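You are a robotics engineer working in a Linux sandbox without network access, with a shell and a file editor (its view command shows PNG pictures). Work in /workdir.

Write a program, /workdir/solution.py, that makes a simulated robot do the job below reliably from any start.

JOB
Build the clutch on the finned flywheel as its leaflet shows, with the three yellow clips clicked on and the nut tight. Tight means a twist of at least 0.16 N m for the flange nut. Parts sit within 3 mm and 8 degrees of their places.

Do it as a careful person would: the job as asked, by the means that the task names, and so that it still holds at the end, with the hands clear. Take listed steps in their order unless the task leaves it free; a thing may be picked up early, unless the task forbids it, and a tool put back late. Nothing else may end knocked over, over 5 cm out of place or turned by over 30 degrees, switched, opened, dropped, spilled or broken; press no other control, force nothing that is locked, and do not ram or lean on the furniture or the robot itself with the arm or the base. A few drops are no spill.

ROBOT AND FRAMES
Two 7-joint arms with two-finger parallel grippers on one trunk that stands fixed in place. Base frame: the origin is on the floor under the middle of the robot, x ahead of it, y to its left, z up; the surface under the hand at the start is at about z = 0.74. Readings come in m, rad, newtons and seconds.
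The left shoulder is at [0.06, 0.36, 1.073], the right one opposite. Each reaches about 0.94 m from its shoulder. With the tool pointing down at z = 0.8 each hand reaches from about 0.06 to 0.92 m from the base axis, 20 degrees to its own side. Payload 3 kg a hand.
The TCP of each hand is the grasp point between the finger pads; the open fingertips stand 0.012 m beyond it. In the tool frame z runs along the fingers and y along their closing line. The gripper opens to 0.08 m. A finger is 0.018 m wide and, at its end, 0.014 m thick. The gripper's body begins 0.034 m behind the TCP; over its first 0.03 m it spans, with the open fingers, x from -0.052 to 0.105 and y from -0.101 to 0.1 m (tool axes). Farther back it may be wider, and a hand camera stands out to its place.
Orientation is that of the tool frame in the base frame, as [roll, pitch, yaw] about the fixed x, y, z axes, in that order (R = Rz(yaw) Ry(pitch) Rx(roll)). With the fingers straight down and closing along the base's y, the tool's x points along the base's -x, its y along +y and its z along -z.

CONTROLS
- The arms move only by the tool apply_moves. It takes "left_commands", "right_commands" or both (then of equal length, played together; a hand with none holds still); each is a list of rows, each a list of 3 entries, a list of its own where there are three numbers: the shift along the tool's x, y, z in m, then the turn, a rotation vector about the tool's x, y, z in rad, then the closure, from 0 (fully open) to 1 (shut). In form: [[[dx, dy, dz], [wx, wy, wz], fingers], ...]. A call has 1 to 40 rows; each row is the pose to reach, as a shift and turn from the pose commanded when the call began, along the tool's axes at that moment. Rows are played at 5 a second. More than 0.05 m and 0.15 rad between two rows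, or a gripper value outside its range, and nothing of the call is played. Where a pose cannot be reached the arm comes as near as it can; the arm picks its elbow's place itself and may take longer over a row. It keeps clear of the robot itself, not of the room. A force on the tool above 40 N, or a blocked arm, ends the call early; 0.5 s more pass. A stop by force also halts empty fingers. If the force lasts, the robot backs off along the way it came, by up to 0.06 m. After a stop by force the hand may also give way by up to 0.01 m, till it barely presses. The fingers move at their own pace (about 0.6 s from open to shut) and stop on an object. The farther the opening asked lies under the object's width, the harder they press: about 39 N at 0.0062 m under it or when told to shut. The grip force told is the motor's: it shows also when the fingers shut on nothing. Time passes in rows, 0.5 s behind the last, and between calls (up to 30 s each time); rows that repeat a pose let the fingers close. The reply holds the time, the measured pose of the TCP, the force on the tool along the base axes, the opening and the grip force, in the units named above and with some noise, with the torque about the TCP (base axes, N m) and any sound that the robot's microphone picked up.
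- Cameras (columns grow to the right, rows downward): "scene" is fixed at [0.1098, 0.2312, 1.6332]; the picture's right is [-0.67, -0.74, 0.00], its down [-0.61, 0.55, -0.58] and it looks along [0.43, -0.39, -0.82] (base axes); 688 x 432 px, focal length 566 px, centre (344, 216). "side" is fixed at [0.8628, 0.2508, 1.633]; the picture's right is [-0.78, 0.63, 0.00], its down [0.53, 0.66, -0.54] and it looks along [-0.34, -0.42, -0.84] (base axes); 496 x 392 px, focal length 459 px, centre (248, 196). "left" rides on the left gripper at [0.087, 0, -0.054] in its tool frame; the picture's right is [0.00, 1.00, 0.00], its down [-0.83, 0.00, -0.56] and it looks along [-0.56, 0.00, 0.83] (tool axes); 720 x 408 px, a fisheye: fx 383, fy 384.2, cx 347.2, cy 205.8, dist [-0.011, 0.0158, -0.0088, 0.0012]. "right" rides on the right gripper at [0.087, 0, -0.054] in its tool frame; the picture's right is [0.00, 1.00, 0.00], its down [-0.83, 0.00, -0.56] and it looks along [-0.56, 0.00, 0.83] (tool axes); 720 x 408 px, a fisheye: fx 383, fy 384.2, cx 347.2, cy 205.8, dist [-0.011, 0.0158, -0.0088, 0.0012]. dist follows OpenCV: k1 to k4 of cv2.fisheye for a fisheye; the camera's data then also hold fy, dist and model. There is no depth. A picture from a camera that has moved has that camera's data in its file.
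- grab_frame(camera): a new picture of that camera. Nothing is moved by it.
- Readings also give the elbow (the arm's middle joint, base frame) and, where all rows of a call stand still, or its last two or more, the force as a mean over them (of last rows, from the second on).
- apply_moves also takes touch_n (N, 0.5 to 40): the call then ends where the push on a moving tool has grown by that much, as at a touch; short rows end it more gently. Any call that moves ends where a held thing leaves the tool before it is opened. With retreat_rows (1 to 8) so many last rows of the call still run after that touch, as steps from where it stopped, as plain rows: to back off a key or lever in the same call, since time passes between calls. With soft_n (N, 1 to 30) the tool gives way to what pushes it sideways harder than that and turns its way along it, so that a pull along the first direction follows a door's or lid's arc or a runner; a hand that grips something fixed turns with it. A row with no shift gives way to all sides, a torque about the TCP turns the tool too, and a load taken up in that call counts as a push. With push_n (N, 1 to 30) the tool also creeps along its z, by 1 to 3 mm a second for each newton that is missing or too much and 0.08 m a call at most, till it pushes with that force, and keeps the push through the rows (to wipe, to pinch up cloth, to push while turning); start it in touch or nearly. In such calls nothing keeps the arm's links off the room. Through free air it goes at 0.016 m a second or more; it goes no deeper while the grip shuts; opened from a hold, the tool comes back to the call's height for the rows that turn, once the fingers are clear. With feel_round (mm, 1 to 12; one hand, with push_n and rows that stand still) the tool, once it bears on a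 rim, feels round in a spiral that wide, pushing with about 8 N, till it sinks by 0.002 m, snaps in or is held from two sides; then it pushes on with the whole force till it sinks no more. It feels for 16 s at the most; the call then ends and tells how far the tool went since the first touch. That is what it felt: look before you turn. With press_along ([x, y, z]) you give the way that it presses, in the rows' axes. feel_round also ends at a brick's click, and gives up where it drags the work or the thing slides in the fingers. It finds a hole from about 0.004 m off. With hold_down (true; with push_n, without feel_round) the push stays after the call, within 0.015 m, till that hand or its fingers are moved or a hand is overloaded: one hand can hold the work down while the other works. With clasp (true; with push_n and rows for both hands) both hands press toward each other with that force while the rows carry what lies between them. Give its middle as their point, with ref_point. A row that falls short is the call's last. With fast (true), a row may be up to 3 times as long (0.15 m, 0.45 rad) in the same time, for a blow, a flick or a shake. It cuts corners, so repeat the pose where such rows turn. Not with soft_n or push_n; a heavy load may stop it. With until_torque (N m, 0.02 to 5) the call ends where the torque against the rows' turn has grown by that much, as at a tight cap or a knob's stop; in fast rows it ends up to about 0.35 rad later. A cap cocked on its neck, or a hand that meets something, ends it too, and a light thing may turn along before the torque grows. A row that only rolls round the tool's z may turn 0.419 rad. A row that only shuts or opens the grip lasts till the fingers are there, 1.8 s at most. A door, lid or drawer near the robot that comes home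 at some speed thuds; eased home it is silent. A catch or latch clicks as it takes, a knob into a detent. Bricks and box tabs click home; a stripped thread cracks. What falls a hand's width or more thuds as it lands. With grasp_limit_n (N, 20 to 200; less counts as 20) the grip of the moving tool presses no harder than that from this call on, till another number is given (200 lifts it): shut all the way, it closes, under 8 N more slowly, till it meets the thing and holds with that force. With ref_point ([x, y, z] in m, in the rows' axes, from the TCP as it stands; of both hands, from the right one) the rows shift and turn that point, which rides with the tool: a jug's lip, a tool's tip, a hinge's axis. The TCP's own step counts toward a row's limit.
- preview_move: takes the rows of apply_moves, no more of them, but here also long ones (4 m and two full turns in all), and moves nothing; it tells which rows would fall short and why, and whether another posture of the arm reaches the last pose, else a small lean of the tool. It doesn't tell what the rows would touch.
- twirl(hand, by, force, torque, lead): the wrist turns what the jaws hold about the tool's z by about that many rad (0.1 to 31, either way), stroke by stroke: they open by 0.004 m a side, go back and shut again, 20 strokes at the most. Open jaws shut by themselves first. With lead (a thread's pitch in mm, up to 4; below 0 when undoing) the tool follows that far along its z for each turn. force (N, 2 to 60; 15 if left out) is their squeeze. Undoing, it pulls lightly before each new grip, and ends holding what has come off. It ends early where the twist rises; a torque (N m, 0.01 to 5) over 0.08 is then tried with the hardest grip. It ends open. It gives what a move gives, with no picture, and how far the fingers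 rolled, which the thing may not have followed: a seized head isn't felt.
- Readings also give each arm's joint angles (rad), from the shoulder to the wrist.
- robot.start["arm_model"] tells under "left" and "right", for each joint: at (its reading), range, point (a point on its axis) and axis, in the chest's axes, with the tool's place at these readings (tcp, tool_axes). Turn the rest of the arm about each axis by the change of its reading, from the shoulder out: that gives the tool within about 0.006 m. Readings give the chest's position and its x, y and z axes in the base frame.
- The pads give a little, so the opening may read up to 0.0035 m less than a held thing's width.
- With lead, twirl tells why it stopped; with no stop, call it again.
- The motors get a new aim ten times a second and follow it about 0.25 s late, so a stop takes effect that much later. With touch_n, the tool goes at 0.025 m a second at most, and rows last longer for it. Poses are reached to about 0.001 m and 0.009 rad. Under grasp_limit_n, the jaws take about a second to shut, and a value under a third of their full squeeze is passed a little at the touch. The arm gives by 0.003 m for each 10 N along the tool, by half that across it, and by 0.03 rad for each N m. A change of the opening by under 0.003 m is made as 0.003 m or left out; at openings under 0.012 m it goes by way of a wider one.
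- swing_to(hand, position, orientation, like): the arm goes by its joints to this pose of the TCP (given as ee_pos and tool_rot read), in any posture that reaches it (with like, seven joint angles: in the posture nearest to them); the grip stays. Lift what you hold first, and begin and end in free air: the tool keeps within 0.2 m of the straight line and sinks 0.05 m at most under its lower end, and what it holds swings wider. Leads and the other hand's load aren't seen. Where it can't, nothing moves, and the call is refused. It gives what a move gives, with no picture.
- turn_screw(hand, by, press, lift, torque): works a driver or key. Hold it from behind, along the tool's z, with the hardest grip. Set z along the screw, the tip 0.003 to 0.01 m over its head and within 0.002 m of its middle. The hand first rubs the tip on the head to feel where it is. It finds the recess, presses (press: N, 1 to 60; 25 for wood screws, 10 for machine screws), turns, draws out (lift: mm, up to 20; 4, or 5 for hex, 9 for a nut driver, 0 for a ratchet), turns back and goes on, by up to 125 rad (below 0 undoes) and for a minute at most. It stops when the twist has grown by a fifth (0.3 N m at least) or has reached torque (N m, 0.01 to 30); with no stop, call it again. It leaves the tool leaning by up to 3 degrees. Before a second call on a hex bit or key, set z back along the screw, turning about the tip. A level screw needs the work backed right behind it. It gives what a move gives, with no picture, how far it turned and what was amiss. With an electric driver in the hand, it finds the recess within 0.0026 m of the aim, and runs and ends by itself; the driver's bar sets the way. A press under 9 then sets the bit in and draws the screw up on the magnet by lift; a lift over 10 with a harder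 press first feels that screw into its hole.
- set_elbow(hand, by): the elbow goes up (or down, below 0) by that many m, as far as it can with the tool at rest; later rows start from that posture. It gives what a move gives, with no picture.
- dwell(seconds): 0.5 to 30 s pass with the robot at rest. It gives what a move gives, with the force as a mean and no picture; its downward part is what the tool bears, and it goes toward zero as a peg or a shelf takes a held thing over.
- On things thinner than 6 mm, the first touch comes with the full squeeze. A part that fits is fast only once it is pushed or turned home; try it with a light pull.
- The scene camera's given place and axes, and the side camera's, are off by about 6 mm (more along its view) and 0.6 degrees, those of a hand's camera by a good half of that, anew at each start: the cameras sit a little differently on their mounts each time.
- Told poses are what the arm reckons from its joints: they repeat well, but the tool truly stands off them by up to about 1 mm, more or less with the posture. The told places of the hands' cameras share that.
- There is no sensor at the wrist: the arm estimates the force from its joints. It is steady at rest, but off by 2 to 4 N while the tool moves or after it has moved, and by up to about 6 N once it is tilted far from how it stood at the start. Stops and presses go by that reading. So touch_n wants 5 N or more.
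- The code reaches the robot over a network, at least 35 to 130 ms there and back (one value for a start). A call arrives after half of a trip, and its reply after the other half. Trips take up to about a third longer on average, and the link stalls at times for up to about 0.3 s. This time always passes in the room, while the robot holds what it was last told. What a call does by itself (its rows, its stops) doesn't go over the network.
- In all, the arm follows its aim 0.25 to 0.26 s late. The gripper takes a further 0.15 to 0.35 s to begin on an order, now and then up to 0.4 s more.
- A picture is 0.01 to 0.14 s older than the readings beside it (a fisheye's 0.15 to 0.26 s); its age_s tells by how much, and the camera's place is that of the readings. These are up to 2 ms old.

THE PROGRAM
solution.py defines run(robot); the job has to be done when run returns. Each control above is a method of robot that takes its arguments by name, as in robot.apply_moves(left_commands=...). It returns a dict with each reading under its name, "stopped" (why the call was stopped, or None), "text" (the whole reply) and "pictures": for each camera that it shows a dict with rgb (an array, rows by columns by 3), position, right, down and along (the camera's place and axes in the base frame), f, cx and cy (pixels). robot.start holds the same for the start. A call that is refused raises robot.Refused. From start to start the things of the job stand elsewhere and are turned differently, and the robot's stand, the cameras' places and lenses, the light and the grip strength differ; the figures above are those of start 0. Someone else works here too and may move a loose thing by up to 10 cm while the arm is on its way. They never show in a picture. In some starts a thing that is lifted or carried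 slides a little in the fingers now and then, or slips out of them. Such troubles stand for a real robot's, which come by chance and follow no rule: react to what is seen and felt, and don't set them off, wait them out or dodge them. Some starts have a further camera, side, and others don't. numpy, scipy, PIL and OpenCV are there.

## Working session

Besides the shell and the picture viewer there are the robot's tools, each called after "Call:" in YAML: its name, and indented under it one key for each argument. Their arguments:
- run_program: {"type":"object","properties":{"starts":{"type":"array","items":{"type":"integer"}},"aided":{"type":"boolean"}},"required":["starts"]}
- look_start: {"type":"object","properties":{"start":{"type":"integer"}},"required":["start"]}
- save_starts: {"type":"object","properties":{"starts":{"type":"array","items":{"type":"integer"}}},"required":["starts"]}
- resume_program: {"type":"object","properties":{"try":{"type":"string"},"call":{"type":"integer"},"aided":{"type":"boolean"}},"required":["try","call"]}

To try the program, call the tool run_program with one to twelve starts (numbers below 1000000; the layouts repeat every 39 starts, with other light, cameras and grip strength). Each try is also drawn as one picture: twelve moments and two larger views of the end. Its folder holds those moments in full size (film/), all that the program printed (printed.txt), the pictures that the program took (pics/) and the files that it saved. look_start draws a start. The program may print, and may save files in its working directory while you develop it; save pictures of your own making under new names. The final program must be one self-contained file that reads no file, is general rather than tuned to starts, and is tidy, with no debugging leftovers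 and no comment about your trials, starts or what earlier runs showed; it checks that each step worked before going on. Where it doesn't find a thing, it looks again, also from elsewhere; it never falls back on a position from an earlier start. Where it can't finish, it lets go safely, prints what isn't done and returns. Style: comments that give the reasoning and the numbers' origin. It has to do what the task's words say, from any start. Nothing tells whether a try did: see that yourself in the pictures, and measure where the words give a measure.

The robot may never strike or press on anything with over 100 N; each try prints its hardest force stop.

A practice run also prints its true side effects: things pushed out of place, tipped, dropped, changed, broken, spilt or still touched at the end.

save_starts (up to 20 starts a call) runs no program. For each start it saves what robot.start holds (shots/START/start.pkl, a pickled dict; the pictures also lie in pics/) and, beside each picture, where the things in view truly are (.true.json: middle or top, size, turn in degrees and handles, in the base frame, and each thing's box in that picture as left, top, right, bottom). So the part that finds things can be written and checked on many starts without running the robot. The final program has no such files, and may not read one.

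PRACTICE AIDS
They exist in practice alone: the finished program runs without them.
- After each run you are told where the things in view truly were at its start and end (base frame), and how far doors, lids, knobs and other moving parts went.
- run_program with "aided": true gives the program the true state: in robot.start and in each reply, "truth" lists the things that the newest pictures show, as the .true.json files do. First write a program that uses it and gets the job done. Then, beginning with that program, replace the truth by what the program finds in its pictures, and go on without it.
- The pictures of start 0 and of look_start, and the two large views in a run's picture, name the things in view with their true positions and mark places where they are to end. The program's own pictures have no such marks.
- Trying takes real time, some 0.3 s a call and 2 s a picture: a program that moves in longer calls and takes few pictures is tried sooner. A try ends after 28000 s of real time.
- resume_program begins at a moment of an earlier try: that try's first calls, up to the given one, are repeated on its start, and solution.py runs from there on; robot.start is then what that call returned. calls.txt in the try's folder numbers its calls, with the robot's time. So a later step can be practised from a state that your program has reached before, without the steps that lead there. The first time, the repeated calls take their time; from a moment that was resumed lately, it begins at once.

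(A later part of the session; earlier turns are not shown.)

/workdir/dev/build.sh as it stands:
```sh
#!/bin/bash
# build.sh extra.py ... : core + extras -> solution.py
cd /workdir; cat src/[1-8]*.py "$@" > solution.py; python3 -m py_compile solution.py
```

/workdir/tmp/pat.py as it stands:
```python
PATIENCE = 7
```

```bash
cd /workdir; cat src/10_base.py src/40_hand.py; cat dev/trace.py; cat dev/sum.sh
```

```text
import cv2
import numpy as np
from scipy import fft, ndimage, spatial
from scipy.spatial.transform import Rotation

MM = 0.001
TURN = 2 * np.pi
UP = np.array([0.0, 0.0, 1.0])


class Trouble(Exception):
    """A step did not work out; the text says what was seen or felt."""


class Slid(Trouble):
    """A part is still in the fingers, but not as it was taken."""


# ---------------------------------------------------------------------------
# Frames
# ---------------------------------------------------------------------------

def spin(vector):
    return Rotation.from_rotvec(vector).as_matrix()


def heading(angle):
    return np.array([np.cos(angle), np.sin(angle), 0.0])


def bearing(vector):
    return np.arctan2(vector[1], vector[0])


def wrap(angle, period=TURN):
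    return (angle + period / 2) % period - period / 2


def apart(a, b):
    """Distance between two points as seen from above."""
    return np.hypot(a[0] - b[0], a[1] - b[1])


class Pose:
    def __init__(self, pos=(0, 0, 0), axes=np.eye(3)):
        self.pos = np.array(pos, float)
        self.axes = axes

    @classmethod
    def flat(cls, pos, yaw=0.0):
        return cls(pos, spin(yaw * UP))

    def __call__(self, points):
        return np.asarray(points, float) @ self.axes.T + self.pos

    def __matmul__(self, other):
        return Pose(self(other.pos), self.axes @ other.axes)

    def inverse(self):
        return Pose(-self.pos @ self.axes, self.axes.T)

    def nudged(self, step):
        """Shifted by step[:3] and turned about its own origin by step[3:]."""
        return Pose(self.pos + step[:3], spin(step[3:]) @ self.axes)

    @property
    def yaw(self):
        return bearing(self.axes[:, 0])

    @property
    def tilt(self):
        return np.arccos(np.clip(self.axes[2, 2], -1, 1))


def tool_axes(yaw, lean=0.0):
    """Fingers down. At yaw 0 the camera is on the robot's side and looks ahead.

    A lean turns the tool about its closing line; above 0 it lowers the camera.
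    """
    return spin(yaw * UP) @ spin([0, -lean, 0]) @ np.diag([-1.0, 1.0, -1.0])


def tool_pose(pos, yaw, lean=0.0):
    """The tool's pose at a stance, which is its position, yaw and lean."""
    return Pose(pos, tool_axes(yaw, lean))


# ---------------------------------------------------------------------------
# The arms
# ---------------------------------------------------------------------------

STILL = ((0, 0, 0), (0, 0, 0))
REACH = 0.695           # shoulder to wrist; the arm is straight at 0.72
FOLDED = 0.225          # and its elbow comes to its stop at 0.215


class Hand:
    def __init__(self, robot, side):
        self.robot, self.side = robot, side
        self.out = 1 if side == "left" else -1          # the way along y to its own side
        start = robot.start
        self.model = {k: np.array(v) for k, v in start["arm_model"][side].items()}
        self.chest = Pose(start["chest position"], np.array(start["chest axes"]).T)
        self.shoulder = self.chest(self.model["point"][0])
        self.snapped = False    # set when a snap is heard while this hand works
        self.read(start)
        self.told_mount = self.mount = self.pose.inverse() @ camera_pose(start["pictures"][side])
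        self.yaw, self.lean = bearing(self.pose.axes[:, 1]) - np.pi / 2, 0.0
        self.closure = float(np.clip(1 - self.opening / WIDE, 0, 1))
        self.wood = None        # the table's colour to this hand's camera
        self.load = None

    def read(self, reply):
        mine = lambda name: np.array(reply[f"{self.side}_{name}"], float)
        self.pose = Pose(mine("ee_pos"), Rotation.from_euler("xyz", mine("tool_rot")).as_matrix())
        self.opening, self.squeeze = float(mine("opening")), float(mine("grasp_force"))
        self.force, self.torque = mine("contact_force"), mine("torque")
        self.joints, self.elbow = mine("joint angles"), mine("elbow")
        self.stopped = reply["stopped"]
        self.snapped |= any(line.startswith("heard") and "snap" in line for line in reply["text"].splitlines())

    @property
    def pos(self):
        return self.pose.pos

    def look(self):
        """A picture is up to 0.26 s old, so the arm first rests for longer than that."""
        self.read(self.robot.dwell(seconds=0.5))
        return View(self, self.robot.grab_frame(camera=self.side)["pictures"][self.side])

    def play(self, rows, **options):
        rows = [[[float(v) for v in shift], [float(v) for v in turn], self.closure] for shift, turn in rows]
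        self.read(self.robot.apply_moves(**{f"{self.side}_commands": rows}, **options))

    def follow(self, stances, **options):
        """Pass through these stances (position, yaw, lean), one in each row. False if it was stopped."""
        for batch in (stances[i:i + 40] for i in range(0, len(stances), 40)):
            start = self.pose
            # What the tool stands off its nominal attitude is taken out on the way.
            slack = Rotation.from_matrix(tool_axes(self.yaw, self.lean).T @ start.axes).as_rotvec()
            turns = [start.axes.T @ tool_axes(yaw, lean) @ spin(left * slack)
                     for (_, yaw, lean), left in zip(batch, np.linspace(1, 0, len(batch) + 1)[1:])]
            self.play([((stance[0] - start.pos) @ start.axes, Rotation.from_matrix(turn).as_rotvec())
                       for stance, turn in zip(batch, turns)], **options)
            _, self.yaw, self.lean = batch[-1]
            if self.stopped:
                self.take_attitude()
                return False
        return True

    def pass_through(self, poses):
        """The same for any poses of the tool."""
        steps = [self.pose.inverse() @ pose for pose in poses]
        self.play([(step.pos, Rotation.from_matrix(step.axes).as_rotvec()) for step in steps])

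    def shares(self, length, yaw, lean, pace):
        """For each row of a move, the share of it that is then done. It eases in and out."""
        slack = Rotation.from_matrix(tool_axes(self.yaw, self.lean).T @ self.pose.axes).magnitude()
        angle = abs(yaw - self.yaw) + abs(lean - self.lean) + slack
        shares = np.linspace(0, 1, 1 + int(np.ceil(max(1, length / pace, angle / 0.11))))
        return shares - 0.3 * np.sin(TURN * shares) / TURN

    def move(self, pos, yaw=None, lean=None, pace=0.02, **options):
        """Go straight to a stance; pace is the mean length of a row. False if it was stopped."""
        start = self.pos, self.yaw, self.lean
        end = pos, self.yaw if yaw is None else yaw, self.lean if lean is None else lean
        return self.follow([[a + share * (b - a) for a, b in zip(start, end)]
                            for share in self.shares(np.linalg.norm(pos - self.pos), *end[1:], pace)[1:]], **options)

    def roll(self, angle, sink=0.0, step=0.35, wait=0, **options):
        """Turn the upright tool clockwise, as seen from above, and go down by sink meanwhile."""
        shares = np.linspace(0, 1, 2 + int(abs(angle) / step))[1:]
        self.play([STILL] * wait + [((0, 0, s * sink), (0, 0, s * angle)) for s in shares], **options)
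        self.take_attitude()

    def take_attitude(self):
        """Take yaw and lean from the readings; a lean within the arm's accuracy counts as none."""
        ahead = bearing(self.pose.axes[:, 1]) - np.pi / 2
        self.yaw = self.wound(ahead, self.pos)
        self.lean = np.round(np.arcsin(self.pose.axes[:, 2] @ heading(ahead)) / 0.05) * 0.05

    def chain(self, joints):
        """The tool's pose at these joint angles, and each joint's axis and a point on it."""
        frame, axes, points = self.chest, [], []
        for turn, axis, point in zip(joints - self.model["at"], self.model["axis"], self.model["point"]):
            axes.append(frame.axes @ axis)
            points.append(frame(point))
            frame = frame @ Pose(point, spin(turn * axis)) @ Pose(-point)
        return frame @ Pose(self.model["tcp"], self.model["tool_axes"].T), np.array(axes), np.array(points)

    def toward(self, joints, goal, free=1):
        """Joint angles that bring the tool nearer to this pose, by the least motion of the free joints."""
        tool, axes, points = self.chain(joints)
        miss = np.r_[goal.pos - tool.pos, Rotation.from_matrix(goal.axes @ tool.axes.T).as_rotvec()]
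        effect = np.c_[np.cross(axes, tool.pos - points), axes].T * free
        return joints + np.clip(np.linalg.lstsq(effect, miss, rcond=0.01)[0], -0.4, 0.4)

    def posture(self, pos, yaw, lean):
        """Joint angles for this stance with the upper arm untwisted, which keeps the elbow on top."""
        ahead, goal = bearing(pos - self.shoulder), tool_pose(pos, yaw, lean)
        joints = np.array([-self.out * ahead, 0.4, 0, 2.0, 0, 0.75, -self.out * (ahead - yaw)])
        for _ in range(10):
            joints = self.toward(joints, goal, free=(1, 1, 0, 1, 1, 1, 1))
        return np.clip(joints, *self.model["range"].T)

    def can_follow(self, joints, poses):
        """Whether rows through these poses keep the joints off their stops, and the elbow off the wall.

        In rows all joints share a turn of the tool, which swings the elbow by 30 mm for each rad.
        The wall stands 0.17 m beside the shoulder, and the forearm takes 0.11 m of that.
        """
        def outward(joints):
            return self.out * (self.chain(joints)[2][3, 1] - self.shoulder[1])

        most = max(outward(joints), 0.035) + 5 * MM
        for pose in poses:
            joints = self.toward(joints, pose)
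            if outward(joints) > most or (joints != np.clip(joints, *self.model["range"].T)).any():
                return False
        return True

    def swing(self, pos, yaw, lean):
        """Go by the joints. Over many straight moves the elbow would wander, and a wall stands close beside it."""
        try:
            self.read(self.robot.swing_to(
                hand=self.side, position=pos.tolist(), like=self.posture(pos, yaw, lean).tolist(),
                orientation=Rotation.from_matrix(tool_axes(yaw, lean)).as_euler("xyz").tolist()))
        except self.robot.Refused:
            self.move(pos, yaw, lean)
        self.take_attitude()

    def settle(self, pos):
        """Take out the last half millimetre that friction in the joints leaves."""
        for _ in range(2):
            if apart(pos, self.pos) > 0.4 * MM:
                self.move(self.pos + 0.7 * (pos - self.pos))

    def press(self, force, rows, **options):
        self.play([STILL] * rows, push_n=force, **options)

    def ease(self):
        """Take a push off again: the arm gives 0.3 mm for each newton."""
        self.play([((0, 0, -0.3 * MM * max(self.force[2], 0)), STILL[1])] * 2)

    def set_jaws(self, opening):
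        self.closure = float(np.clip(1 - opening / WIDE, 0, 1))
        self.play([STILL] * 3)
        if self.stopped:        # a fingertip that catches on an edge halts them, and the hand then gives way
            self.play([STILL] * 3)

    def mid_yaw(self, pos):
        """The yaw at which the last joint is in the middle of its range."""
        return bearing(pos - self.shoulder) + self.out * self.model["range"][6].mean()

    def wound(self, yaw, pos):
        """The yaw, give or take whole turns, that lies nearest to that."""
        return self.mid_yaw(pos) + wrap(yaw - self.mid_yaw(pos))

    def yaw_range(self, pos):
        """The yaws that keep the last joint 0.2 rad off its stops."""
        half = np.ptp(self.model["range"][6]) / 2 - 0.2
        return self.mid_yaw(pos) - half, self.mid_yaw(pos) + half

    def reaches(self, pos, yaw, lean):
        """A slow but full test, for steep leans, at which the wrist's joints come to their stops."""
        return np.linalg.norm(self.chain(self.posture(pos, yaw, lean))[0].pos - pos) < 2 * MM

    def wrist(self, tool):
        """The wrist's centre lies 0.21 m behind the TCP and 0.088 m aside, toward the shoulder."""
        back = tool((0, 0, -0.21))
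        aside = (self.shoulder - back) @ tool.axes * (1, 1, 0)
        return back + 0.088 * tool.axes @ aside / np.linalg.norm(aside)

    def stretch(self, pos, yaw, lean=0.0):
        """How far the wrist is from the shoulder; without end if the yaw is out of range or the elbow would fold up."""
        (low, high), arm = self.yaw_range(pos), self.wrist(tool_pose(pos, yaw, lean)) - self.shoulder
        # A wrist that is below the shoulder has to come down past its height.
        if not low <= yaw <= high or np.linalg.norm(arm * (1, 1, arm[2] > 0)) < FOLDED:
            return np.inf
        return np.linalg.norm(arm)

    def room(self, points, tool, opening):
        """How near the hand and wrist come to any of these points, 30 mm counting as ample."""
        points = points[np.linalg.norm(points - tool((0, 0, -0.15)), axis=1) < 0.25]
        p = tool.inverse()(points) / MM
        p[:, 1] = abs(p[:, 1])
        half = opening / 2 / MM
        boxes = [((-9, 0, -6), (9, half + 14, 12)),          # fingers and what they close over
                 ((-11, 0, -34), (11, half + 27, -6)),       # their roots
                 ((-52, 0, -110), (40, 101, -34)),           # body
                 ((40, 0, -64), (105, 35, -34)),             # camera
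                 ((40, 0, -110), (125, 35, -64))]
        gaps = [np.linalg.norm(np.maximum(np.maximum(low - p, p - high), 0), axis=1) for low, high in boxes]
        gaps.append(np.hypot(np.maximum(np.hypot(p[:, 0], p[:, 1]) - 65, 0), np.maximum(p[:, 2] + 110, 0)))
        gaps.append(np.linalg.norm(points - self.wrist(tool), axis=1) / MM - 90)
        return np.min(gaps, initial=30) * MM


# ---- development tracing ----
import json, functools, time, traceback, builtins
np.set_printoptions(suppress=True, linewidth=250)
_LOG = open('log.txt', 'w', buffering=1); _VIEWS = open('views.jsonl', 'w', buffering=1)
_S = dict(depth=0, n=0, pic=0, t=0, truth=[], known={}, job=None)
def log(*a): builtins.print('%4d %5.0f' % (_S['n'], _S['t']), ' ' * _S['depth'], *a, file=_LOG)
def print(*a): builtins.print(*a); log('PRINT', *a)
def mm(v): return np.round(np.array(v) * 1000, 1)
def ps(p): return '%s y%.1f t%.2f' % (mm(p.pos - [0, 0, 0.74]), np.degrees(p.yaw), p.tilt)
_KNOWN = ('hardest press', 't:', 'left_', 'right_', 'chest', 'left joints', 'right joints', 'stops so far', 'truth')
class _Robot:
    def __init__(s, r): s.r = r; s.start = r.start; s.Refused = r.Refused
    def __getattr__(s, k):
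        def call(**kw):
            rep = getattr(s.r, k)(**kw); _S['n'] += 1; _S['t'] = rep.get('t', _S['t'])
            if k == 'grab_frame':
                _S['pic'] += 1; _S['truth'] = rep.get('truth', [])
                for t in _S['truth']:
                    old = _S['known'].setdefault(t['name'], [])
                    if not any(np.linalg.norm(np.array(o) - t['centre']) < 0.004 for o in old):
                        old.append(t['centre'])
                        if _S['pic'] > 12 and t['centre'][2] < 0.775 + 0.03 * ('flywheel' in t['name']): log('   truth new', t['name'], t['centre'], t['yaw'], t['tilt'])
            elif k != 'dwell':
                side = 'left' if 'left_commands' in kw or kw.get('hand') == 'left' else 'right'
                opts = {a: b for a, b in kw.items() if 'commands' not in a} if k != 'swing_to' else 'swing'
                extra = [l[:110] for l in rep['text'].split('\n') if not l.startswith(_KNOWN)]
                log('.', side[0], mm(np.array(rep[side + '_ee_pos']) - [0, 0, 0.74]), 'o%.1f' % (1000 * rep[side + '_opening']), 'F', rep[side + '_contact_force'], 'Tz', rep[side + '_torque'][2], 'e%d' % (1000 * rep[side + '_elbow'][1]), opts or '', extra or '')
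            return rep
        return call
def _wrap(cls, name, before=None, after=None):
    f = getattr(cls, name)
    @functools.wraps(f)
    def g(*a, **k):
        if before: log(name, before(*a, **k))
        _S['depth'] += 1
        try: r = f(*a, **k)
        finally: _S['depth'] -= 1
        if after: log(name + ' ->', after(r, *a, **k))
        return r
    setattr(cls, name, g)
_match = match
def match(views, shape, pose, behind=None):
    _S['m'] = m = _match(views, shape, pose, behind); return m
def _tr(shape, p):
    c = [t for t in _S['truth'] if shape.name in t['name']]
    if not c: return ''
    mid = p(shape.middle + [0, 0, shape.height / 2]); t = min(c, key=lambda t: np.linalg.norm(t['centre'] - mid))
    return 'TRUTH-est %s tilt %s' % (mm(t['centre'] - mid).round(0), t['tilt'])
def _look(r, h):
    j = _S['job']; b = j.bench; P = lambda p: (p.pos.tolist(), p.axes.tolist())
    _VIEWS.write(json.dumps(dict(pic=_S['pic'], call=_S['n'], side=h.side, opening=h.opening, pose=P(h.pose), mount=P(h.mount), told=P(h.told_mount), wood=h.wood and (h.wood.real, h.wood.imag), level=b.level,
        fw=b.flywheel and P(b.flywheel.pose), seated=[(s.name, P(p)) for s, p in b.seated], pending=b.pending and (b.pending[0].name, P(b.pending[1])), loose=[(p.shape.name, P(p.pose)) for p in b.loose], rack=b.rack and P(b.rack.pose), load=h.load and (h.load.part.shape.name, P(h.load.held)), truth=_S['truth'])) + '\n')
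    return 'pic %d yaw %.2f lean %.2f elbow %s' % (_S['pic'], h.yaw, h.lean, h.elbow.round(2))
_g = lambda g, part: '%s %s %s yaw %.2f lean %.2f feel %d' % (part.shape.name, ps(part.pose), g.hand.side, g.stance(part)[1], g.lean, g.hold.feel)
_wrap(Hand, 'look', None, _look)
_wrap(Handler, 'survey', lambda j, **k: k, lambda r, j, **k: 'fw %s; ' % ps(j.bench.flywheel.pose) + '; '.join('%s %s' % (p.shape.name, mm(p.middle[:2]).round()) for p in j.bench.loose))
_wrap(Bench, 'map_out', None, lambda r, b, v: np.savez('map.npz', fixtures=b.fixtures, bare=b.bare))
_wrap(Handler, 'look_at_shims', None, lambda r, j: ps(j.bench.rack.pose))
_wrap(Bench, 'find_rest', None, lambda r, b, v, s: '%s m%.2f %s' % (ps(r), match(v, SHIM, r), _tr(SHIM, r)))
_wrap(Handler, 'locate', None, lambda r, j, v, p, *a: '%s %s %s m%.2f %s' % (r, p.shape.name, ps(p.pose), _S['m'], _tr(p.shape, p.pose)))
_wrap(Handler, 'examine', lambda j, p, g: _g(g, p))
_wrap(Handler, 'take', lambda j, p, g: _g(g, p))
_wrap(Handler, 'put_down', lambda j, h, *a: h.load.part.shape.name)
_ml = Handler.measure_load
def _measure_load(j, h, v):
    import copy; w = copy.copy(v); w.clear = v.clear.copy(); l = h.load; sh = l.part.shape; old = l.held
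    try: _ml(j, h, v)
    finally: log('load', sh.name, mm(l.held(sh.middle)), 'shift', mm(l.held(sh.middle) - old(sh.middle)), 'tilt %.2f m%.2f' % ((v.tool @ l.held).tilt, _match([w], sh, v.tool @ l.held)), _tr(sh, v.tool @ l.held))
Handler.measure_load = _measure_load
_wrap(Job, 'prepare', lambda j: '', lambda r, j: '%s fw %s m%.2f mount %s' % (j.worker.side, ps(j.bench.flywheel.pose), _S['m'], mm(j.worker.mount.pos - j.worker.told_mount.pos)))
_wrap(Handler, 'study', lambda j, pl, sh, *a: '%s %s' % ([s.name for s in sh], mm(pl[:2])), lambda p, *a: p and '%s %s ax %s %s' % (p.shape.name, ps(p.pose), p.pose.axes[:, 2].round(2), _tr(p.shape, p.pose)))
_faw = find_any_way
def find_any_way(views, shape, spot):
    r = _faw(views, shape, spot); log('  any_way', shape.name, mm(spot[:2]), ps(r[0].pose), 'merit %.2f m%.2f' % (r[1], _match(views, shape, r[0].pose))); _S['m'] = r[1]; return r
_wrap(Handler, 'route', None, lambda r, *a: (len(r[0]), r[1]))
_wrap(Handler, 'carry', None, lambda r, *a: r)
_wrap(Handler, 'find_fallen', lambda j: 'spots %s' % ([mm(x[:2]).round().tolist() for x in j.bench.spots]))
_wrap(Job, 'tip_flywheel', lambda j: '')
_wrap(Job, 'clear_stud', lambda j: '')
_rf = refit
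def refit(view, shape, pose, doubt, way):
    r = _rf(view, shape, pose, doubt, way); log('  refit', shape.name, mm((r(shape.middle) - pose(shape.middle)) @ view.tool.axes), 'm%.2f' % _match([view], shape, r)); return r
_wrap(Job, 'push_home', lambda j, s, f: s.name)
_wrap(Job, 'fetch', lambda j, p, *a: p.shape.name)
_wrap(Job, 'mount', lambda j, s: '======== ' + s.name)
_wrap(Job, 'measure_flywheel', None, lambda r, j, *a: '%s m%.2f' % (ps(j.bench.flywheel.pose), _S['m']))
_wrap(Job, 'line_up', lambda j, s: '', lambda r, j, s: 'goal %s off %s' % (mm(r - [0, 0, 0.74]), mm(j.worker.pos - r)))
_wrap(Job, 'lower', None, lambda r, *a, **k: mm(r))
_wrap(Job, 'find_on_seat', None, lambda r, j, sh, seat, *a: '%s %s m%.2f %s' % (sh.name, r and '%s y%.1f t%.2f' % (mm(r.pos - seat.pos), np.degrees(r.yaw - seat.yaw), r.tilt), _S['m'], r and _tr(sh, j.bench.flywheel.pose @ r)))
_wrap(Job, 'pull_tight', lambda j, i: i, lambda r, *a: r)
_wrap(Job, 'make_sure', lambda j, s, seat: s.name)
_init = Job.__init__
def _jinit(j, robot): _init(j, robot); _S['job'] = j
Job.__init__ = _jinit
_run = run
def run(robot):
    try: _run(_Robot(robot))
    except Exception: log(traceback.format_exc()); builtins.print(traceback.format_exc()[-600:])
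#!/bin/bash
# sum.sh run_dir : short story of a try
grep 'PRINT\|mount =\|lower ->\|find_on_seat\|fetch\|study ->\|tip_fly\|push_home\|carry -> False\|Traceback\|pull_tight ->' runs/$1/log.txt | sed 's/  */ /g; s/mount ======== /== /; s/find_on_seat -> //; s/TRUTH-est /T/' | cut -c1-${2:-120}
```

```bash
cd /workdir; dev/build.sh dev/trace.py tmp/pat.py; wc -l solution.py; cp -r src tmp/src_ctx10a
```

```text
2206 solution.py
```

Call:
run_program:
  starts: [106,108,109,110,111,112]

```text
start 106: the program ran to its end; ended at 799 s after 603 calls; force stops 1, the hardest at 40 N; side effects: none; picture: runs/044_start106/film.png
truly, at the start (base frame, m): finned flywheel middle [0.638, -0.116, 0.776], turned 56.0 degrees; copper shim middle [0.645, 0.086, 0.756], turned -90.0 degrees; clutch shoe middle [0.776, -0.131, 0.746], turned -175.0 degrees; copper shim middle [0.645, 0.04, 0.756], turned -90.0 degrees; clutch shoe middle [0.797, 0.043, 0.746], turned 16.0 degrees; copper shim middle [0.645, -0.006, 0.756], turned -90.0 degrees; clutch shoe middle [0.784, -0.24, 0.746], turned -170.0 degrees; bronze bush middle [0.549, -0.379, 0.756], turned -171.0 degrees; clutch drum middle [0.774, -0.361, 0.76], turned -144.0 degrees; pivot clip middle [0.585, -0.331, 0.744], turned -74.0 degrees; pivot clip middle [0.716, -0.008, 0.744], turned -115.0 degrees; pivot clip middle [0.486, -0.306, 0.744], turned -173.0 degrees; flange nut middle [0.823, -0.046, 0.747], turned -3.0 degrees; valve cap middle [0.645, 0.281, 0.751], turned -90.0 degrees; valve cap middle [0.645, 0.353, 0.751], turned -90.0 degrees
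truly, at the end (base frame, m): finned flywheel middle [0.65, -0.114, 0.776], turned 42.0 degrees; copper shim middle [0.642, -0.138, 0.761], turned -19.0 degrees; clutch shoe middle [0.628, -0.11, 0.768], turned 133.0 degrees; copper shim middle [0.633, -0.095, 0.761], turned -138.0 degrees; clutch shoe middle [0.664, -0.097, 0.768], turned 13.0 degrees; copper shim middle [0.674, -0.109, 0.761], turned 102.0 degrees; clutch shoe middle [0.657, -0.135, 0.768], turned -107.0 degrees; bronze bush middle [0.65, -0.114, 0.786], turned -156.0 degrees; clutch drum middle [0.65, -0.114, 0.782], turned -140.0 degrees; pivot clip middle [0.633, -0.095, 0.778], turned -128.0 degrees; pivot clip middle [0.675, -0.109, 0.778], turned -134.0 degrees; pivot clip middle [0.642, -0.138, 0.778], turned -71.0 degrees; flange nut middle [0.65, -0.114, 0.809], turned -102.0 degrees; valve cap middle [0.645, 0.353, 0.751], turned -90.0 degrees; valve cap middle [0.645, 0.425, 0.751], turned -90.0 degrees; valve cap middle [0.645, 0.281, 0.751], turned -90.0 degrees
The clutch is built.

start 108: the program ran to its end; ended at 975 s after 698 calls; force stops 0; side effects: none; picture: runs/044_start108/film.png
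truly, at the start (base frame, m): finned flywheel middle [0.681, -0.138, 0.776], turned 102.0 degrees; copper shim middle [0.595, 0.086, 0.756], turned -90.0 degrees; clutch shoe middle [0.675, 0.044, 0.746], turned -85.0 degrees; copper shim middle [0.595, 0.04, 0.756], turned -90.0 degrees; clutch shoe middle [0.645, 0.181, 0.746], turned -31.0 degrees; copper shim middle [0.595, -0.006, 0.756], turned -90.0 degrees; clutch shoe middle [0.583, -0.101, 0.746], turned -90.0 degrees; bronze bush middle [0.604, -0.265, 0.756], turned -148.0 degrees; clutch drum middle [0.541, -0.377, 0.76], turned 147.0 degrees; pivot clip middle [0.592, -0.208, 0.744], turned 85.0 degrees; pivot clip middle [0.565, -0.048, 0.744], turned -20.0 degrees; pivot clip middle [0.526, -0.14, 0.744], turned -80.0 degrees; flange nut middle [0.706, -0.276, 0.747], turned -88.0 degrees; valve cap middle [0.595, 0.281, 0.751], turned -90.0 degrees; valve cap middle [0.595, 0.353, 0.751], turned -90.0 degrees; inlet strainer middle [0.68, 0.32, 0.766], turned -90.0 degrees
truly, at the end (base frame, m): finned flywheel middle [0.695, -0.136, 0.776], turned 72.0 degrees; copper shim middle [0.713, -0.119, 0.761], turned 165.0 degrees; clutch shoe middle [0.699, -0.114, 0.768], turned 42.0 degrees; copper shim middle [0.7, -0.161, 0.761], turned 13.0 degrees; clutch shoe middle [0.673, -0.144, 0.768], turned 162.0 degrees; copper shim middle [0.67, -0.128, 0.761], turned -117.0 degrees; clutch shoe middle [0.712, -0.151, 0.768], turned -77.0 degrees; bronze bush middle [0.695, -0.136, 0.786], turned -169.0 degrees; clutch drum middle [0.696, -0.136, 0.782], turned -140.0 degrees; pivot clip middle [0.67, -0.128, 0.778], turned 18.0 degrees; pivot clip middle [0.7, -0.161, 0.778], turned 34.0 degrees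; pivot clip middle [0.714, -0.119, 0.778], turned 147.0 degrees; flange nut middle [0.695, -0.136, 0.809], turned -9.0 degrees; valve cap middle [0.595, 0.353, 0.751], turned -90.0 degrees; valve cap middle [0.595, 0.425, 0.751], turned -90.0 degrees; valve cap middle [0.595, 0.281, 0.751], turned -90.0 degrees
Setback 1: the shoe has left the fingers.
Setback 2: the shoe is not where it was.
Putting it back, as the shoe has slid in the fingers.
Putting it back, as the clip has slid in the fingers.
Putting it back, as the nut has slid in the fingers.
The clutch is built.

start 109: the program ran to its end; ended at 755 s after 544 calls; force stops 0; side effects: none; picture: runs/044_start109/film.png
truly, at the start (base frame, m): finned flywheel middle [0.535, -0.126, 0.776], turned 69.0 degrees; copper shim middle [0.595, 0.086, 0.756], turned -90.0 degrees; clutch shoe middle [0.777, -0.257, 0.746], turned 50.0 degrees; copper shim middle [0.595, 0.04, 0.756], turned -90.0 degrees; clutch shoe middle [0.463, 0.035, 0.746], turned 154.0 degrees; copper shim middle [0.595, -0.006, 0.756], turned -90.0 degrees; clutch shoe middle [0.728, 0.038, 0.746], turned 91.0 degrees; bronze bush middle [0.65, -0.076, 0.756], turned -108.0 degrees; clutch drum middle [0.502, -0.367, 0.76], turned 161.0 degrees; pivot clip middle [0.663, -0.396, 0.744], turned -174.0 degrees; pivot clip middle [0.68, -0.345, 0.744], turned -30.0 degrees; pivot clip middle [0.591, -0.318, 0.744], turned 100.0 degrees; flange nut middle [0.646, -0.143, 0.747], turned -6.0 degrees; valve cap middle [0.595, 0.281, 0.751], turned -90.0 degrees; valve cap middle [0.595, 0.353, 0.751], turned -90.0 degrees; inlet strainer middle [0.68, 0.32, 0.766], turned -90.0 degrees
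truly, at the end (base frame, m): finned flywheel middle [0.542, -0.13, 0.776], turned 60.0 degrees; clutch shoe middle [0.555, -0.147, 0.768], turned -89.0 degrees; clutch shoe middle [0.52, -0.133, 0.768], turned 152.0 degrees; clutch shoe middle [0.55, -0.108, 0.768], turned 31.0 degrees; bronze bush middle [0.541, -0.13, 0.786], turned -149.0 degrees; clutch drum middle [0.542, -0.129, 0.782], turned -178.0 degrees; flange nut middle [0.542, -0.13, 0.809], turned 142.0 degrees; valve cap middle [0.595, 0.353, 0.751], turned -90.0 degrees; valve cap middle [0.595, 0.425, 0.751], turned -90.0 degrees; valve cap middle [0.595, 0.281, 0.751], turned -90.0 degrees; inlet strainer middle [0.68, 0.32, 0.766], turned -90.0 degrees; sealing ring middle [0.68, 0.415, 0.757], turned -90.0 degrees
The clutch is built.

start 110: the program ran to its end; ended at 771 s after 584 calls; force stops 0; side effects: none; picture: runs/044_start110/film.png
truly, at the start (base frame, m): finned flywheel middle [0.661, -0.128, 0.776], turned -45.0 degrees; copper shim middle [0.595, 0.086, 0.756], turned -90.0 degrees; clutch shoe middle [0.718, 0.067, 0.746], turned -46.0 degrees; copper shim middle [0.595, 0.04, 0.756], turned -90.0 degrees; clutch shoe middle [0.687, 0.202, 0.746], turned -74.0 degrees; copper shim middle [0.595, -0.006, 0.756], turned -90.0 degrees; clutch shoe middle [0.528, -0.03, 0.746], turned 170.0 degrees; bronze bush middle [0.766, -0.258, 0.756], turned -170.0 degrees; clutch drum middle [0.6, -0.378, 0.76], turned -120.0 degrees; pivot clip middle [0.734, -0.001, 0.744], turned -113.0 degrees; pivot clip middle [0.778, -0.216, 0.744], turned 158.0 degrees; pivot clip middle [0.662, -0.28, 0.744], turned 16.0 degrees; flange nut middle [0.79,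 -0.395, 0.747], turned 63.0 degrees; valve cap middle [0.595, 0.281, 0.751], turned -90.0 degrees; inlet strainer middle [0.68, 0.32, 0.766], turned -90.0 degrees; valve cap middle [0.595, 0.353, 0.751], turned -90.0 degrees
truly, at the end (base frame, m): finned flywheel middle [0.678, -0.123, 0.776], turned -85.0 degrees; copper shim middle [0.703, -0.121, 0.761], turned 74.0 degrees; clutch shoe middle [0.695, -0.108, 0.768], turned 5.0 degrees; copper shim middle [0.667, -0.146, 0.761], turned -25.0 degrees; clutch shoe middle [0.683, -0.145, 0.768], turned -115.0 degrees; copper shim middle [0.664, -0.102, 0.761], turned -146.0 degrees; clutch shoe middle [0.656, -0.116, 0.768], turned 124.0 degrees; bronze bush middle [0.678, -0.123, 0.786], turned 141.0 degrees; clutch drum middle [0.679, -0.123, 0.782], turned -139.0 degrees; pivot clip middle [0.663, -0.102, 0.778], turned 179.0 degrees; pivot clip middle [0.703, -0.121, 0.778], turned -30.0 degrees; pivot clip middle [0.667, -0.146, 0.778], turned 64.0 degrees; flange nut middle [0.678, -0.123, 0.809], turned 162.0 degrees; valve cap middle [0.595, 0.353, 0.751], turned -90.0 degrees; valve cap middle [0.595, 0.425, 0.751], turned -90.0 degrees; valve cap middle [0.595, 0.281, 0.751], turned -90.0 degrees
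The clutch is built.

start 111: the program ran to its end; ended at 832 s after 626 calls; force stops 0; side effects: none; picture: runs/044_start111/film.png
truly, at the start (base frame, m): finned flywheel middle [0.446, -0.098, 0.776], turned 86.0 degrees; copper shim middle [0.595, 0.086, 0.756], turned -90.0 degrees; clutch shoe middle [0.555, -0.33, 0.746], turned 44.0 degrees; copper shim middle [0.595, 0.04, 0.756], turned -90.0 degrees; clutch shoe middle [0.662, 0.009, 0.746], turned 157.0 degrees; copper shim middle [0.595, -0.006, 0.756], turned -90.0 degrees; clutch shoe middle [0.525, 0.141, 0.746], turned -100.0 degrees; bronze bush middle [0.772, -0.29, 0.756], turned 15.0 degrees; clutch drum middle [0.67, -0.282, 0.76], turned 46.0 degrees; pivot clip middle [0.716, -0.406, 0.744], turned -79.0 degrees; pivot clip middle [0.542, -0.096, 0.744], turned -66.0 degrees; pivot clip middle [0.673, -0.15, 0.744], turned 47.0 degrees; flange nut middle [0.766, -0.007, 0.747], turned 96.0 degrees; valve cap middle [0.595, 0.281, 0.751], turned -90.0 degrees; valve cap middle [0.595, 0.353, 0.751], turned -90.0 degrees; inlet strainer middle [0.68, 0.32, 0.766], turned -90.0 degrees
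truly, at the end (base frame, m): finned flywheel middle [0.449, -0.099, 0.776], turned 67.0 degrees; copper shim middle [0.469, -0.084, 0.761], turned -93.0 degrees; clutch shoe middle [0.454, -0.077, 0.768], turned 35.0 degrees; copper shim middle [0.452, -0.125, 0.761], turned 8.0 degrees; clutch shoe middle [0.426, -0.105, 0.768], turned 156.0 degrees; copper shim middle [0.425, -0.089, 0.761], turned -113.0 degrees; clutch shoe middle [0.465, -0.116, 0.768], turned -83.0 degrees; bronze bush middle [0.448, -0.1, 0.786], turned 30.0 degrees; clutch drum middle [0.449, -0.1, 0.782], turned 60.0 degrees; pivot clip middle [0.469, -0.084, 0.778], turned 131.0 degrees; pivot clip middle [0.425, -0.09, 0.778], turned 89.0 degrees; pivot clip middle [0.452, -0.125, 0.778], turned 101.0 degrees; flange nut middle [0.449, -0.099, 0.809], turned -103.0 degrees; valve cap middle [0.595, 0.353, 0.751], turned -90.0 degrees; valve cap middle [0.595, 0.425, 0.751], turned -90.0 degrees; valve cap middle [0.595, 0.281, 0.751], turned -90.0 degrees
Setback 1: the shim has left the fingers.
Putting it back, as the clip has slid in the fingers.
The clutch is built.

start 112: the program ran to its end; ended at 812 s after 610 calls; force stops 0; side effects: none; picture: runs/044_start112/film.png
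truly, at the start (base frame, m): finned flywheel middle [0.491, -0.025, 0.776], turned 21.0 degrees; copper shim middle [0.595, 0.086, 0.756], turned -90.0 degrees; clutch shoe middle [0.702, 0.093, 0.746], turned -161.0 degrees; copper shim middle [0.595, 0.04, 0.756], turned -90.0 degrees; clutch shoe middle [0.817, 0.169, 0.746], turned -62.0 degrees; copper shim middle [0.595, -0.006, 0.756], turned -90.0 degrees; clutch shoe middle [0.443, 0.08, 0.746], turned -99.0 degrees; bronze bush middle [0.714, 0.023, 0.756], turned -155.0 degrees; clutch drum middle [0.537, -0.266, 0.76], turned 145.0 degrees; pivot clip middle [0.643, -0.307, 0.744], turned 124.0 degrees; pivot clip middle [0.658, -0.146, 0.744], turned -16.0 degrees; pivot clip middle [0.777, -0.056, 0.744], turned 50.0 degrees; flange nut middle [0.729, -0.208, 0.747], turned -153.0 degrees; valve cap middle [0.595, 0.281, 0.751], turned -90.0 degrees; valve cap middle [0.595, 0.353, 0.751], turned -90.0 degrees; inlet strainer middle [0.68, 0.32, 0.766], turned -90.0 degrees
truly, at the end (base frame, m): finned flywheel middle [0.5, -0.022, 0.776], turned -1.0 degrees; clutch shoe middle [0.523, -0.02, 0.768], turned -31.0 degrees; clutch shoe middle [0.491, -0.043, 0.768], turned -150.0 degrees; copper shim middle [0.478, -0.034, 0.761], turned 119.0 degrees; clutch shoe middle [0.487, -0.004, 0.768], turned 88.0 degrees; bronze bush middle [0.501, -0.022, 0.786], turned -170.0 degrees; clutch drum middle [0.501, -0.022, 0.782], turned 151.0 degrees; pivot clip middle [0.501, 0.003, 0.778], turned -91.0 degrees; pivot clip middle [0.478, -0.035, 0.778], turned -5.0 degrees; pivot clip middle [0.522, -0.036, 0.778], turned -180.0 degrees; flange nut middle [0.5, -0.022, 0.809], turned 17.0 degrees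; valve cap middle [0.595, 0.353, 0.751], turned -90.0 degrees; valve cap middle [0.595, 0.425, 0.751], turned -90.0 degrees; valve cap middle [0.595, 0.281, 0.751], turned -90.0 degrees; inlet strainer middle [0.68, 0.32, 0.766], turned -90.0 degrees; sealing ring middle [0.68, 0.415, 0.757], turned -90.0 degrees
Setback 1: the jaws closed to 0.0 mm on the shoe.
The clutch is built.
```

```bash
cd /workdir; dev/sum.sh 044_start108 110 | head -90; echo; grep -n -B25 -A3 'PRINT' runs/044_start112/log.txt | head -60 | cut -c1-220
```

```text
 59 81 == shim
 88 115 lower -> 0.2
 93 120 shim [-0.1 -0. -0.2] y-0.0 t0.00 m0.96 
 93 120 == shim
 113 146 lower -> 0.9
 119 154 shim [-0.1 0.1 -0. ] y0.0 t0.00 m0.77 
 119 154 == shim
 139 179 lower -> 1.8
 144 184 shim [ 0.3 0. -0.2] y-0.0 t0.00 m0.73 
 144 184 == shoe
 158 206 PRINT Setback 1: the shoe has left the fingers.
 204 269 == shoe
 211 277 PRINT Setback 2: the shoe is not where it was.
 256 340 == shoe
 273 365 PRINT Putting it back, as the shoe has slid in the fingers.
 277 372 == shoe
 305 408 lower -> -0.4
 311 416 shoe [0.2 0.2 0.8] y0.5 t0.02 m0.90 
 311 416 == shoe
 343 453 lower -> 0.9
 348 458 shoe [ 0.1 0.2 -0.5] y0.3 t0.02 m0.86 
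 348 458 == shoe
 348 458 fetch shoe
 366 486 == shoe
 387 516 lower -> -0.1
 392 522 shoe [-0.1 -0.1 1.1] y0.8 t0.01 m0.91 
 392 522 == clip
 411 543 PRINT Putting it back, as the clip has slid in the fingers.
 416 551 == clip
 439 576 lower -> 0.9
 447 588 clip [-0.1 0.2 0.3] y0.0 t0.00 m0.90 
 447 588 == clip
 467 612 lower -> 1.2
 475 623 clip [-0.1 -0.1 1.1] y-0.0 t0.00 m1.00 
 475 623 == clip
 495 650 lower -> 1.0
 503 662 clip [0.2 0.1 0.3] y-0.0 t0.00 m0.97 
 503 662 == bush
 528 691 lower -> 0.0
 536 702 bush [-0.1 0.2 1.3] y0.0 t0.01 m0.72 
 536 702 == drum
 562 736 lower -> 0.4
 570 748 drum [0.3 0.2 0.6] y-66.8 t0.00 m0.93 
 570 748 == nut
 590 774 PRINT Putting it back, as the nut has slid in the fingers.
 595 788 == nut
 615 817 lower -> 9.6
 619 822 lower -> 7.7
 625 835 nut [ 0.1 -0.2 7.7] y-37.2 t0.01 m0.83 
 633 849 nut [ 0.2 -0. 6.3] y-153.0 t0.01 m0.91 
 640 861 nut [ 0.1 -0.1 5.5] y-150.3 t0.00 m0.98 
 647 872 nut [ 0.1 -0.1 4.6] y-148.1 t0.01 m0.87 
 654 885 nut [0.2 0. 3.7] y-144.4 t0.01 m0.90 
 661 897 nut [0.2 0.1 2.9] y-143.4 t0.01 m0.87 
 668 910 nut [0.2 0. 2.2] y-136.5 t0.01 m0.85 
 674 926 pull_tight -> False
 678 932 nut [0.2 0.2 1.3] y-130.1 t0.01 m0.80 
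 684 950 pull_tight -> False
 688 956 nut [0.2 0.2 0.6] y-129.0 t0.00 m0.85 
 694 967 pull_tight -> True
 697 971 PRINT The clutch is built.

361- 250   301   lower -> -0.1
362- 251   302   . r [513.6 -11.3  41.7] o58.5 F [-0.4, -0.3, 0.1] Tz -0.01 e-204  
363- 252   303   . r [512.9 -11.8 100.1] o58.5 F [0.9, 0.9, -0.2] Tz -0.08 e-223  
364- 252   303   make_sure shoe
365- 252   303    route -> (1, True)
366- 253   304    . r [504.5 -19.1 110.5] o58.5 F [0.2, 0.9, -0.4] Tz -0.14 e-242 swing 
367- 255   305     look -> pic 61 yaw 0.40 lean -0.00 elbow [ 0.21 -0.24  1.34]
368- 255   305     measure_flywheel -> [490.3 -25.4   0.1] y110.6 t0.00 m0.76
369- 255   305    find_on_seat -> shoe [-0.1  0.2 -0.1] y0.4 t0.01 m0.96 
370- 255   305  mount ======== shoe
371- 255   305   fetch shoe
372- 255   305    examine shoe [795.9 177.3   0. ] y-62.0 t0.00 left yaw -0.52 lean 0.15 feel 0
373- 255   305     route -> (1, True)
374- 256   308     . r [ 379.8 -360.4  309.9] o58.5 F [0.6, 0.9, 0.5] Tz -0.02 e-361 swing 
375- 256   308     route -> (1, True)
376- 257   312     . l [813.2 171.8 100.1] o60.6 F [-0.6, 1.3, 1.4] Tz -0.1 e290 swing 
377- 259   313     look -> pic 62 yaw -0.53 lean 0.15 elbow [0.35 0.29 1.2 ]
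378- 259   313     locate -> True shoe [796.4 177.4   0. ] y-61.4 t0.00 m0.97 
379- 259   313    take shoe [796.4 177.4   0. ] y-61.4 t0.00 left yaw -0.51 lean 0.15 feel 0
380- 260   314     . l [813.  172.  100.4] o60.6 F [-0.8, 1.3, 1.2] Tz -0.11 e290  
381- 261   315     . l [819.4 168.1  49.3] o60.6 F [-0.6, 0.3, -0.1] Tz -0.17 e285  
382- 263   316     look -> pic 63 yaw -0.51 lean 0.15 elbow [0.37 0.29 1.16]
383- 264   317     . l [822.  166.2  41.2] o60.6 F [0.7, -0.6, 0.0] Tz -0.06 e284  
384- 265   319     . l [824.3 166.8  18.6] o60.6 F [-0.4, -0.2, 1.1] Tz 0.07 e284 {'touch_n': 8} 
385- 266   320     . l [824.3 166.5  17.8] o0.0 F [-0.6, 0.4, 1.2] Tz 0.0 e283  
386: 266   320  PRINT Setback 1: the jaws closed to 0.0 mm on the shoe.
387- 267   322  . l [824.3 166.5  17.9] o8.1 F [-0.6, 0.4, 1.1] Tz 0.0 e283  
388- 268   324  . l [813.3 172.8 100.3] o8.1 F [-0.6, 0.3, 0.5] Tz -0.09 e291  
389- 268   324  prepare 
--
843- 590   773    find_on_seat -> nut [-0.1  0.1  1.4] y-162.6 t0.00 m0.84 
844- 591   774    . r [497.6 -26.7  81. ] o30.4 F [-0.5, 0.7, -1.0] Tz -0.13 e-258  
845- 592   775    . r [497.3 -26.4  81. ] o18.2 F [-0.9, 1.2, -1.0] Tz -0.05 e-258  
846- 592   775    pull_tight -0.035
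847- 593   784     . r [496.6 -25.8  80.1] o18.2 F [-7.8, -2.4, 16.3] Tz -0.05 e-183 {'push_n': 15, 'until_torque': 0.3} 
848- 594   787     . r [496.8 -25.5  80. ] o18.2 F [-5.9, -1.5, 15.0] Tz -0.01 e-178 {'push_n': 15} 
849- 595   788     . r [496.9 -25.5  80. ] o18.2 F [-6.0, -0.9, 15.4] Tz 0.0 e-179  
850- 596   788     . r [496.9 -25.5  80. ] o18.2 F [-2.4, 1.9, 3.2] Tz -0.01 e-179  
851- 596   788    pull_tight -> False
852- 597   790    . r [496.9 -25.5  80. ] o30.4 F [-0.5, 1.0, -0.7] Tz 0.02 e-179  
853- 598   793    . r [497.3 -27.3  77.3] o30.4 F [-0.9, 0.3, 1.3] Tz -0.04 e-271  
854- 600   794     look -> pic 131 yaw 3.78 lean 0.00 elbow [ 0.25 -0.27  1.32]
855- 600   794     measure_flywheel -> [497.9 -25.9   0.6] y101.9 t0.00 m0.71
856- 600   794    find_on_seat -> nut [-0.1  0.   0.5] y-155.8 t0.00 m0.91 
857- 601   795    . r [497.7 -25.7  80.1] o30.4 F [-0.2, 0.5, 0.2] Tz 0.03 e-272  
858- 602   797    . r [497.7 -25.7  80. ] o18.2 F [-0.4, 0.7, 0.1] Tz 0.01 e-272  
859- 602   797    pull_tight -0.02
860- 603   800     . r [499.1 -24.   79.8] o18.2 F [-2.6, -1.5, 1.5] Tz -0.01 e-258 {'push_n': 15, 'until_torque': 0.3} ['stopped in row 13 (right hand): the torque grew by the amount asked; the commanded pose is now the
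861- 604   803     . r [501.9 -22.2  79.5] o18.5 F [0.4, 0.9, 15.5] Tz 0.29 e-253 {'push_n': 15} 
862- 605   804     . r [501.9 -22.2  79.5] o18.5 F [-0.2, 0.9, 15.8] Tz 0.09 e-253  
863- 606   805     . r [501.3 -23.   79.6] o18.5 F [1.5, 2.4, 5.3] Tz 0.01 e-253  
864- 606   805    pull_tight -> True
865- 607   807    . r [501.3 -23.   79.6] o30.4 F [-1.2, 0.8, 0.7] Tz -0.07 e-253  
866- 608   808    . r [499.6 -24.5 111.5] o30.4 F [-1.2, 0.4, 1.0] Tz -0.11 e-263  
867- 609   808    . r [501.5 -22.3 114.2] o30.4 F [-1.0, -0.6, 0.6] Tz -0.08 e-264  
868: 609   808  PRINT The clutch is built.
869- 609   808  route -> (1, True)
870- 610   812  . r [ 380.1 -360.1  310.1] o30.4 F [-0.2, 0.2, -0.2] Tz -0.13 e-359 swing 
```

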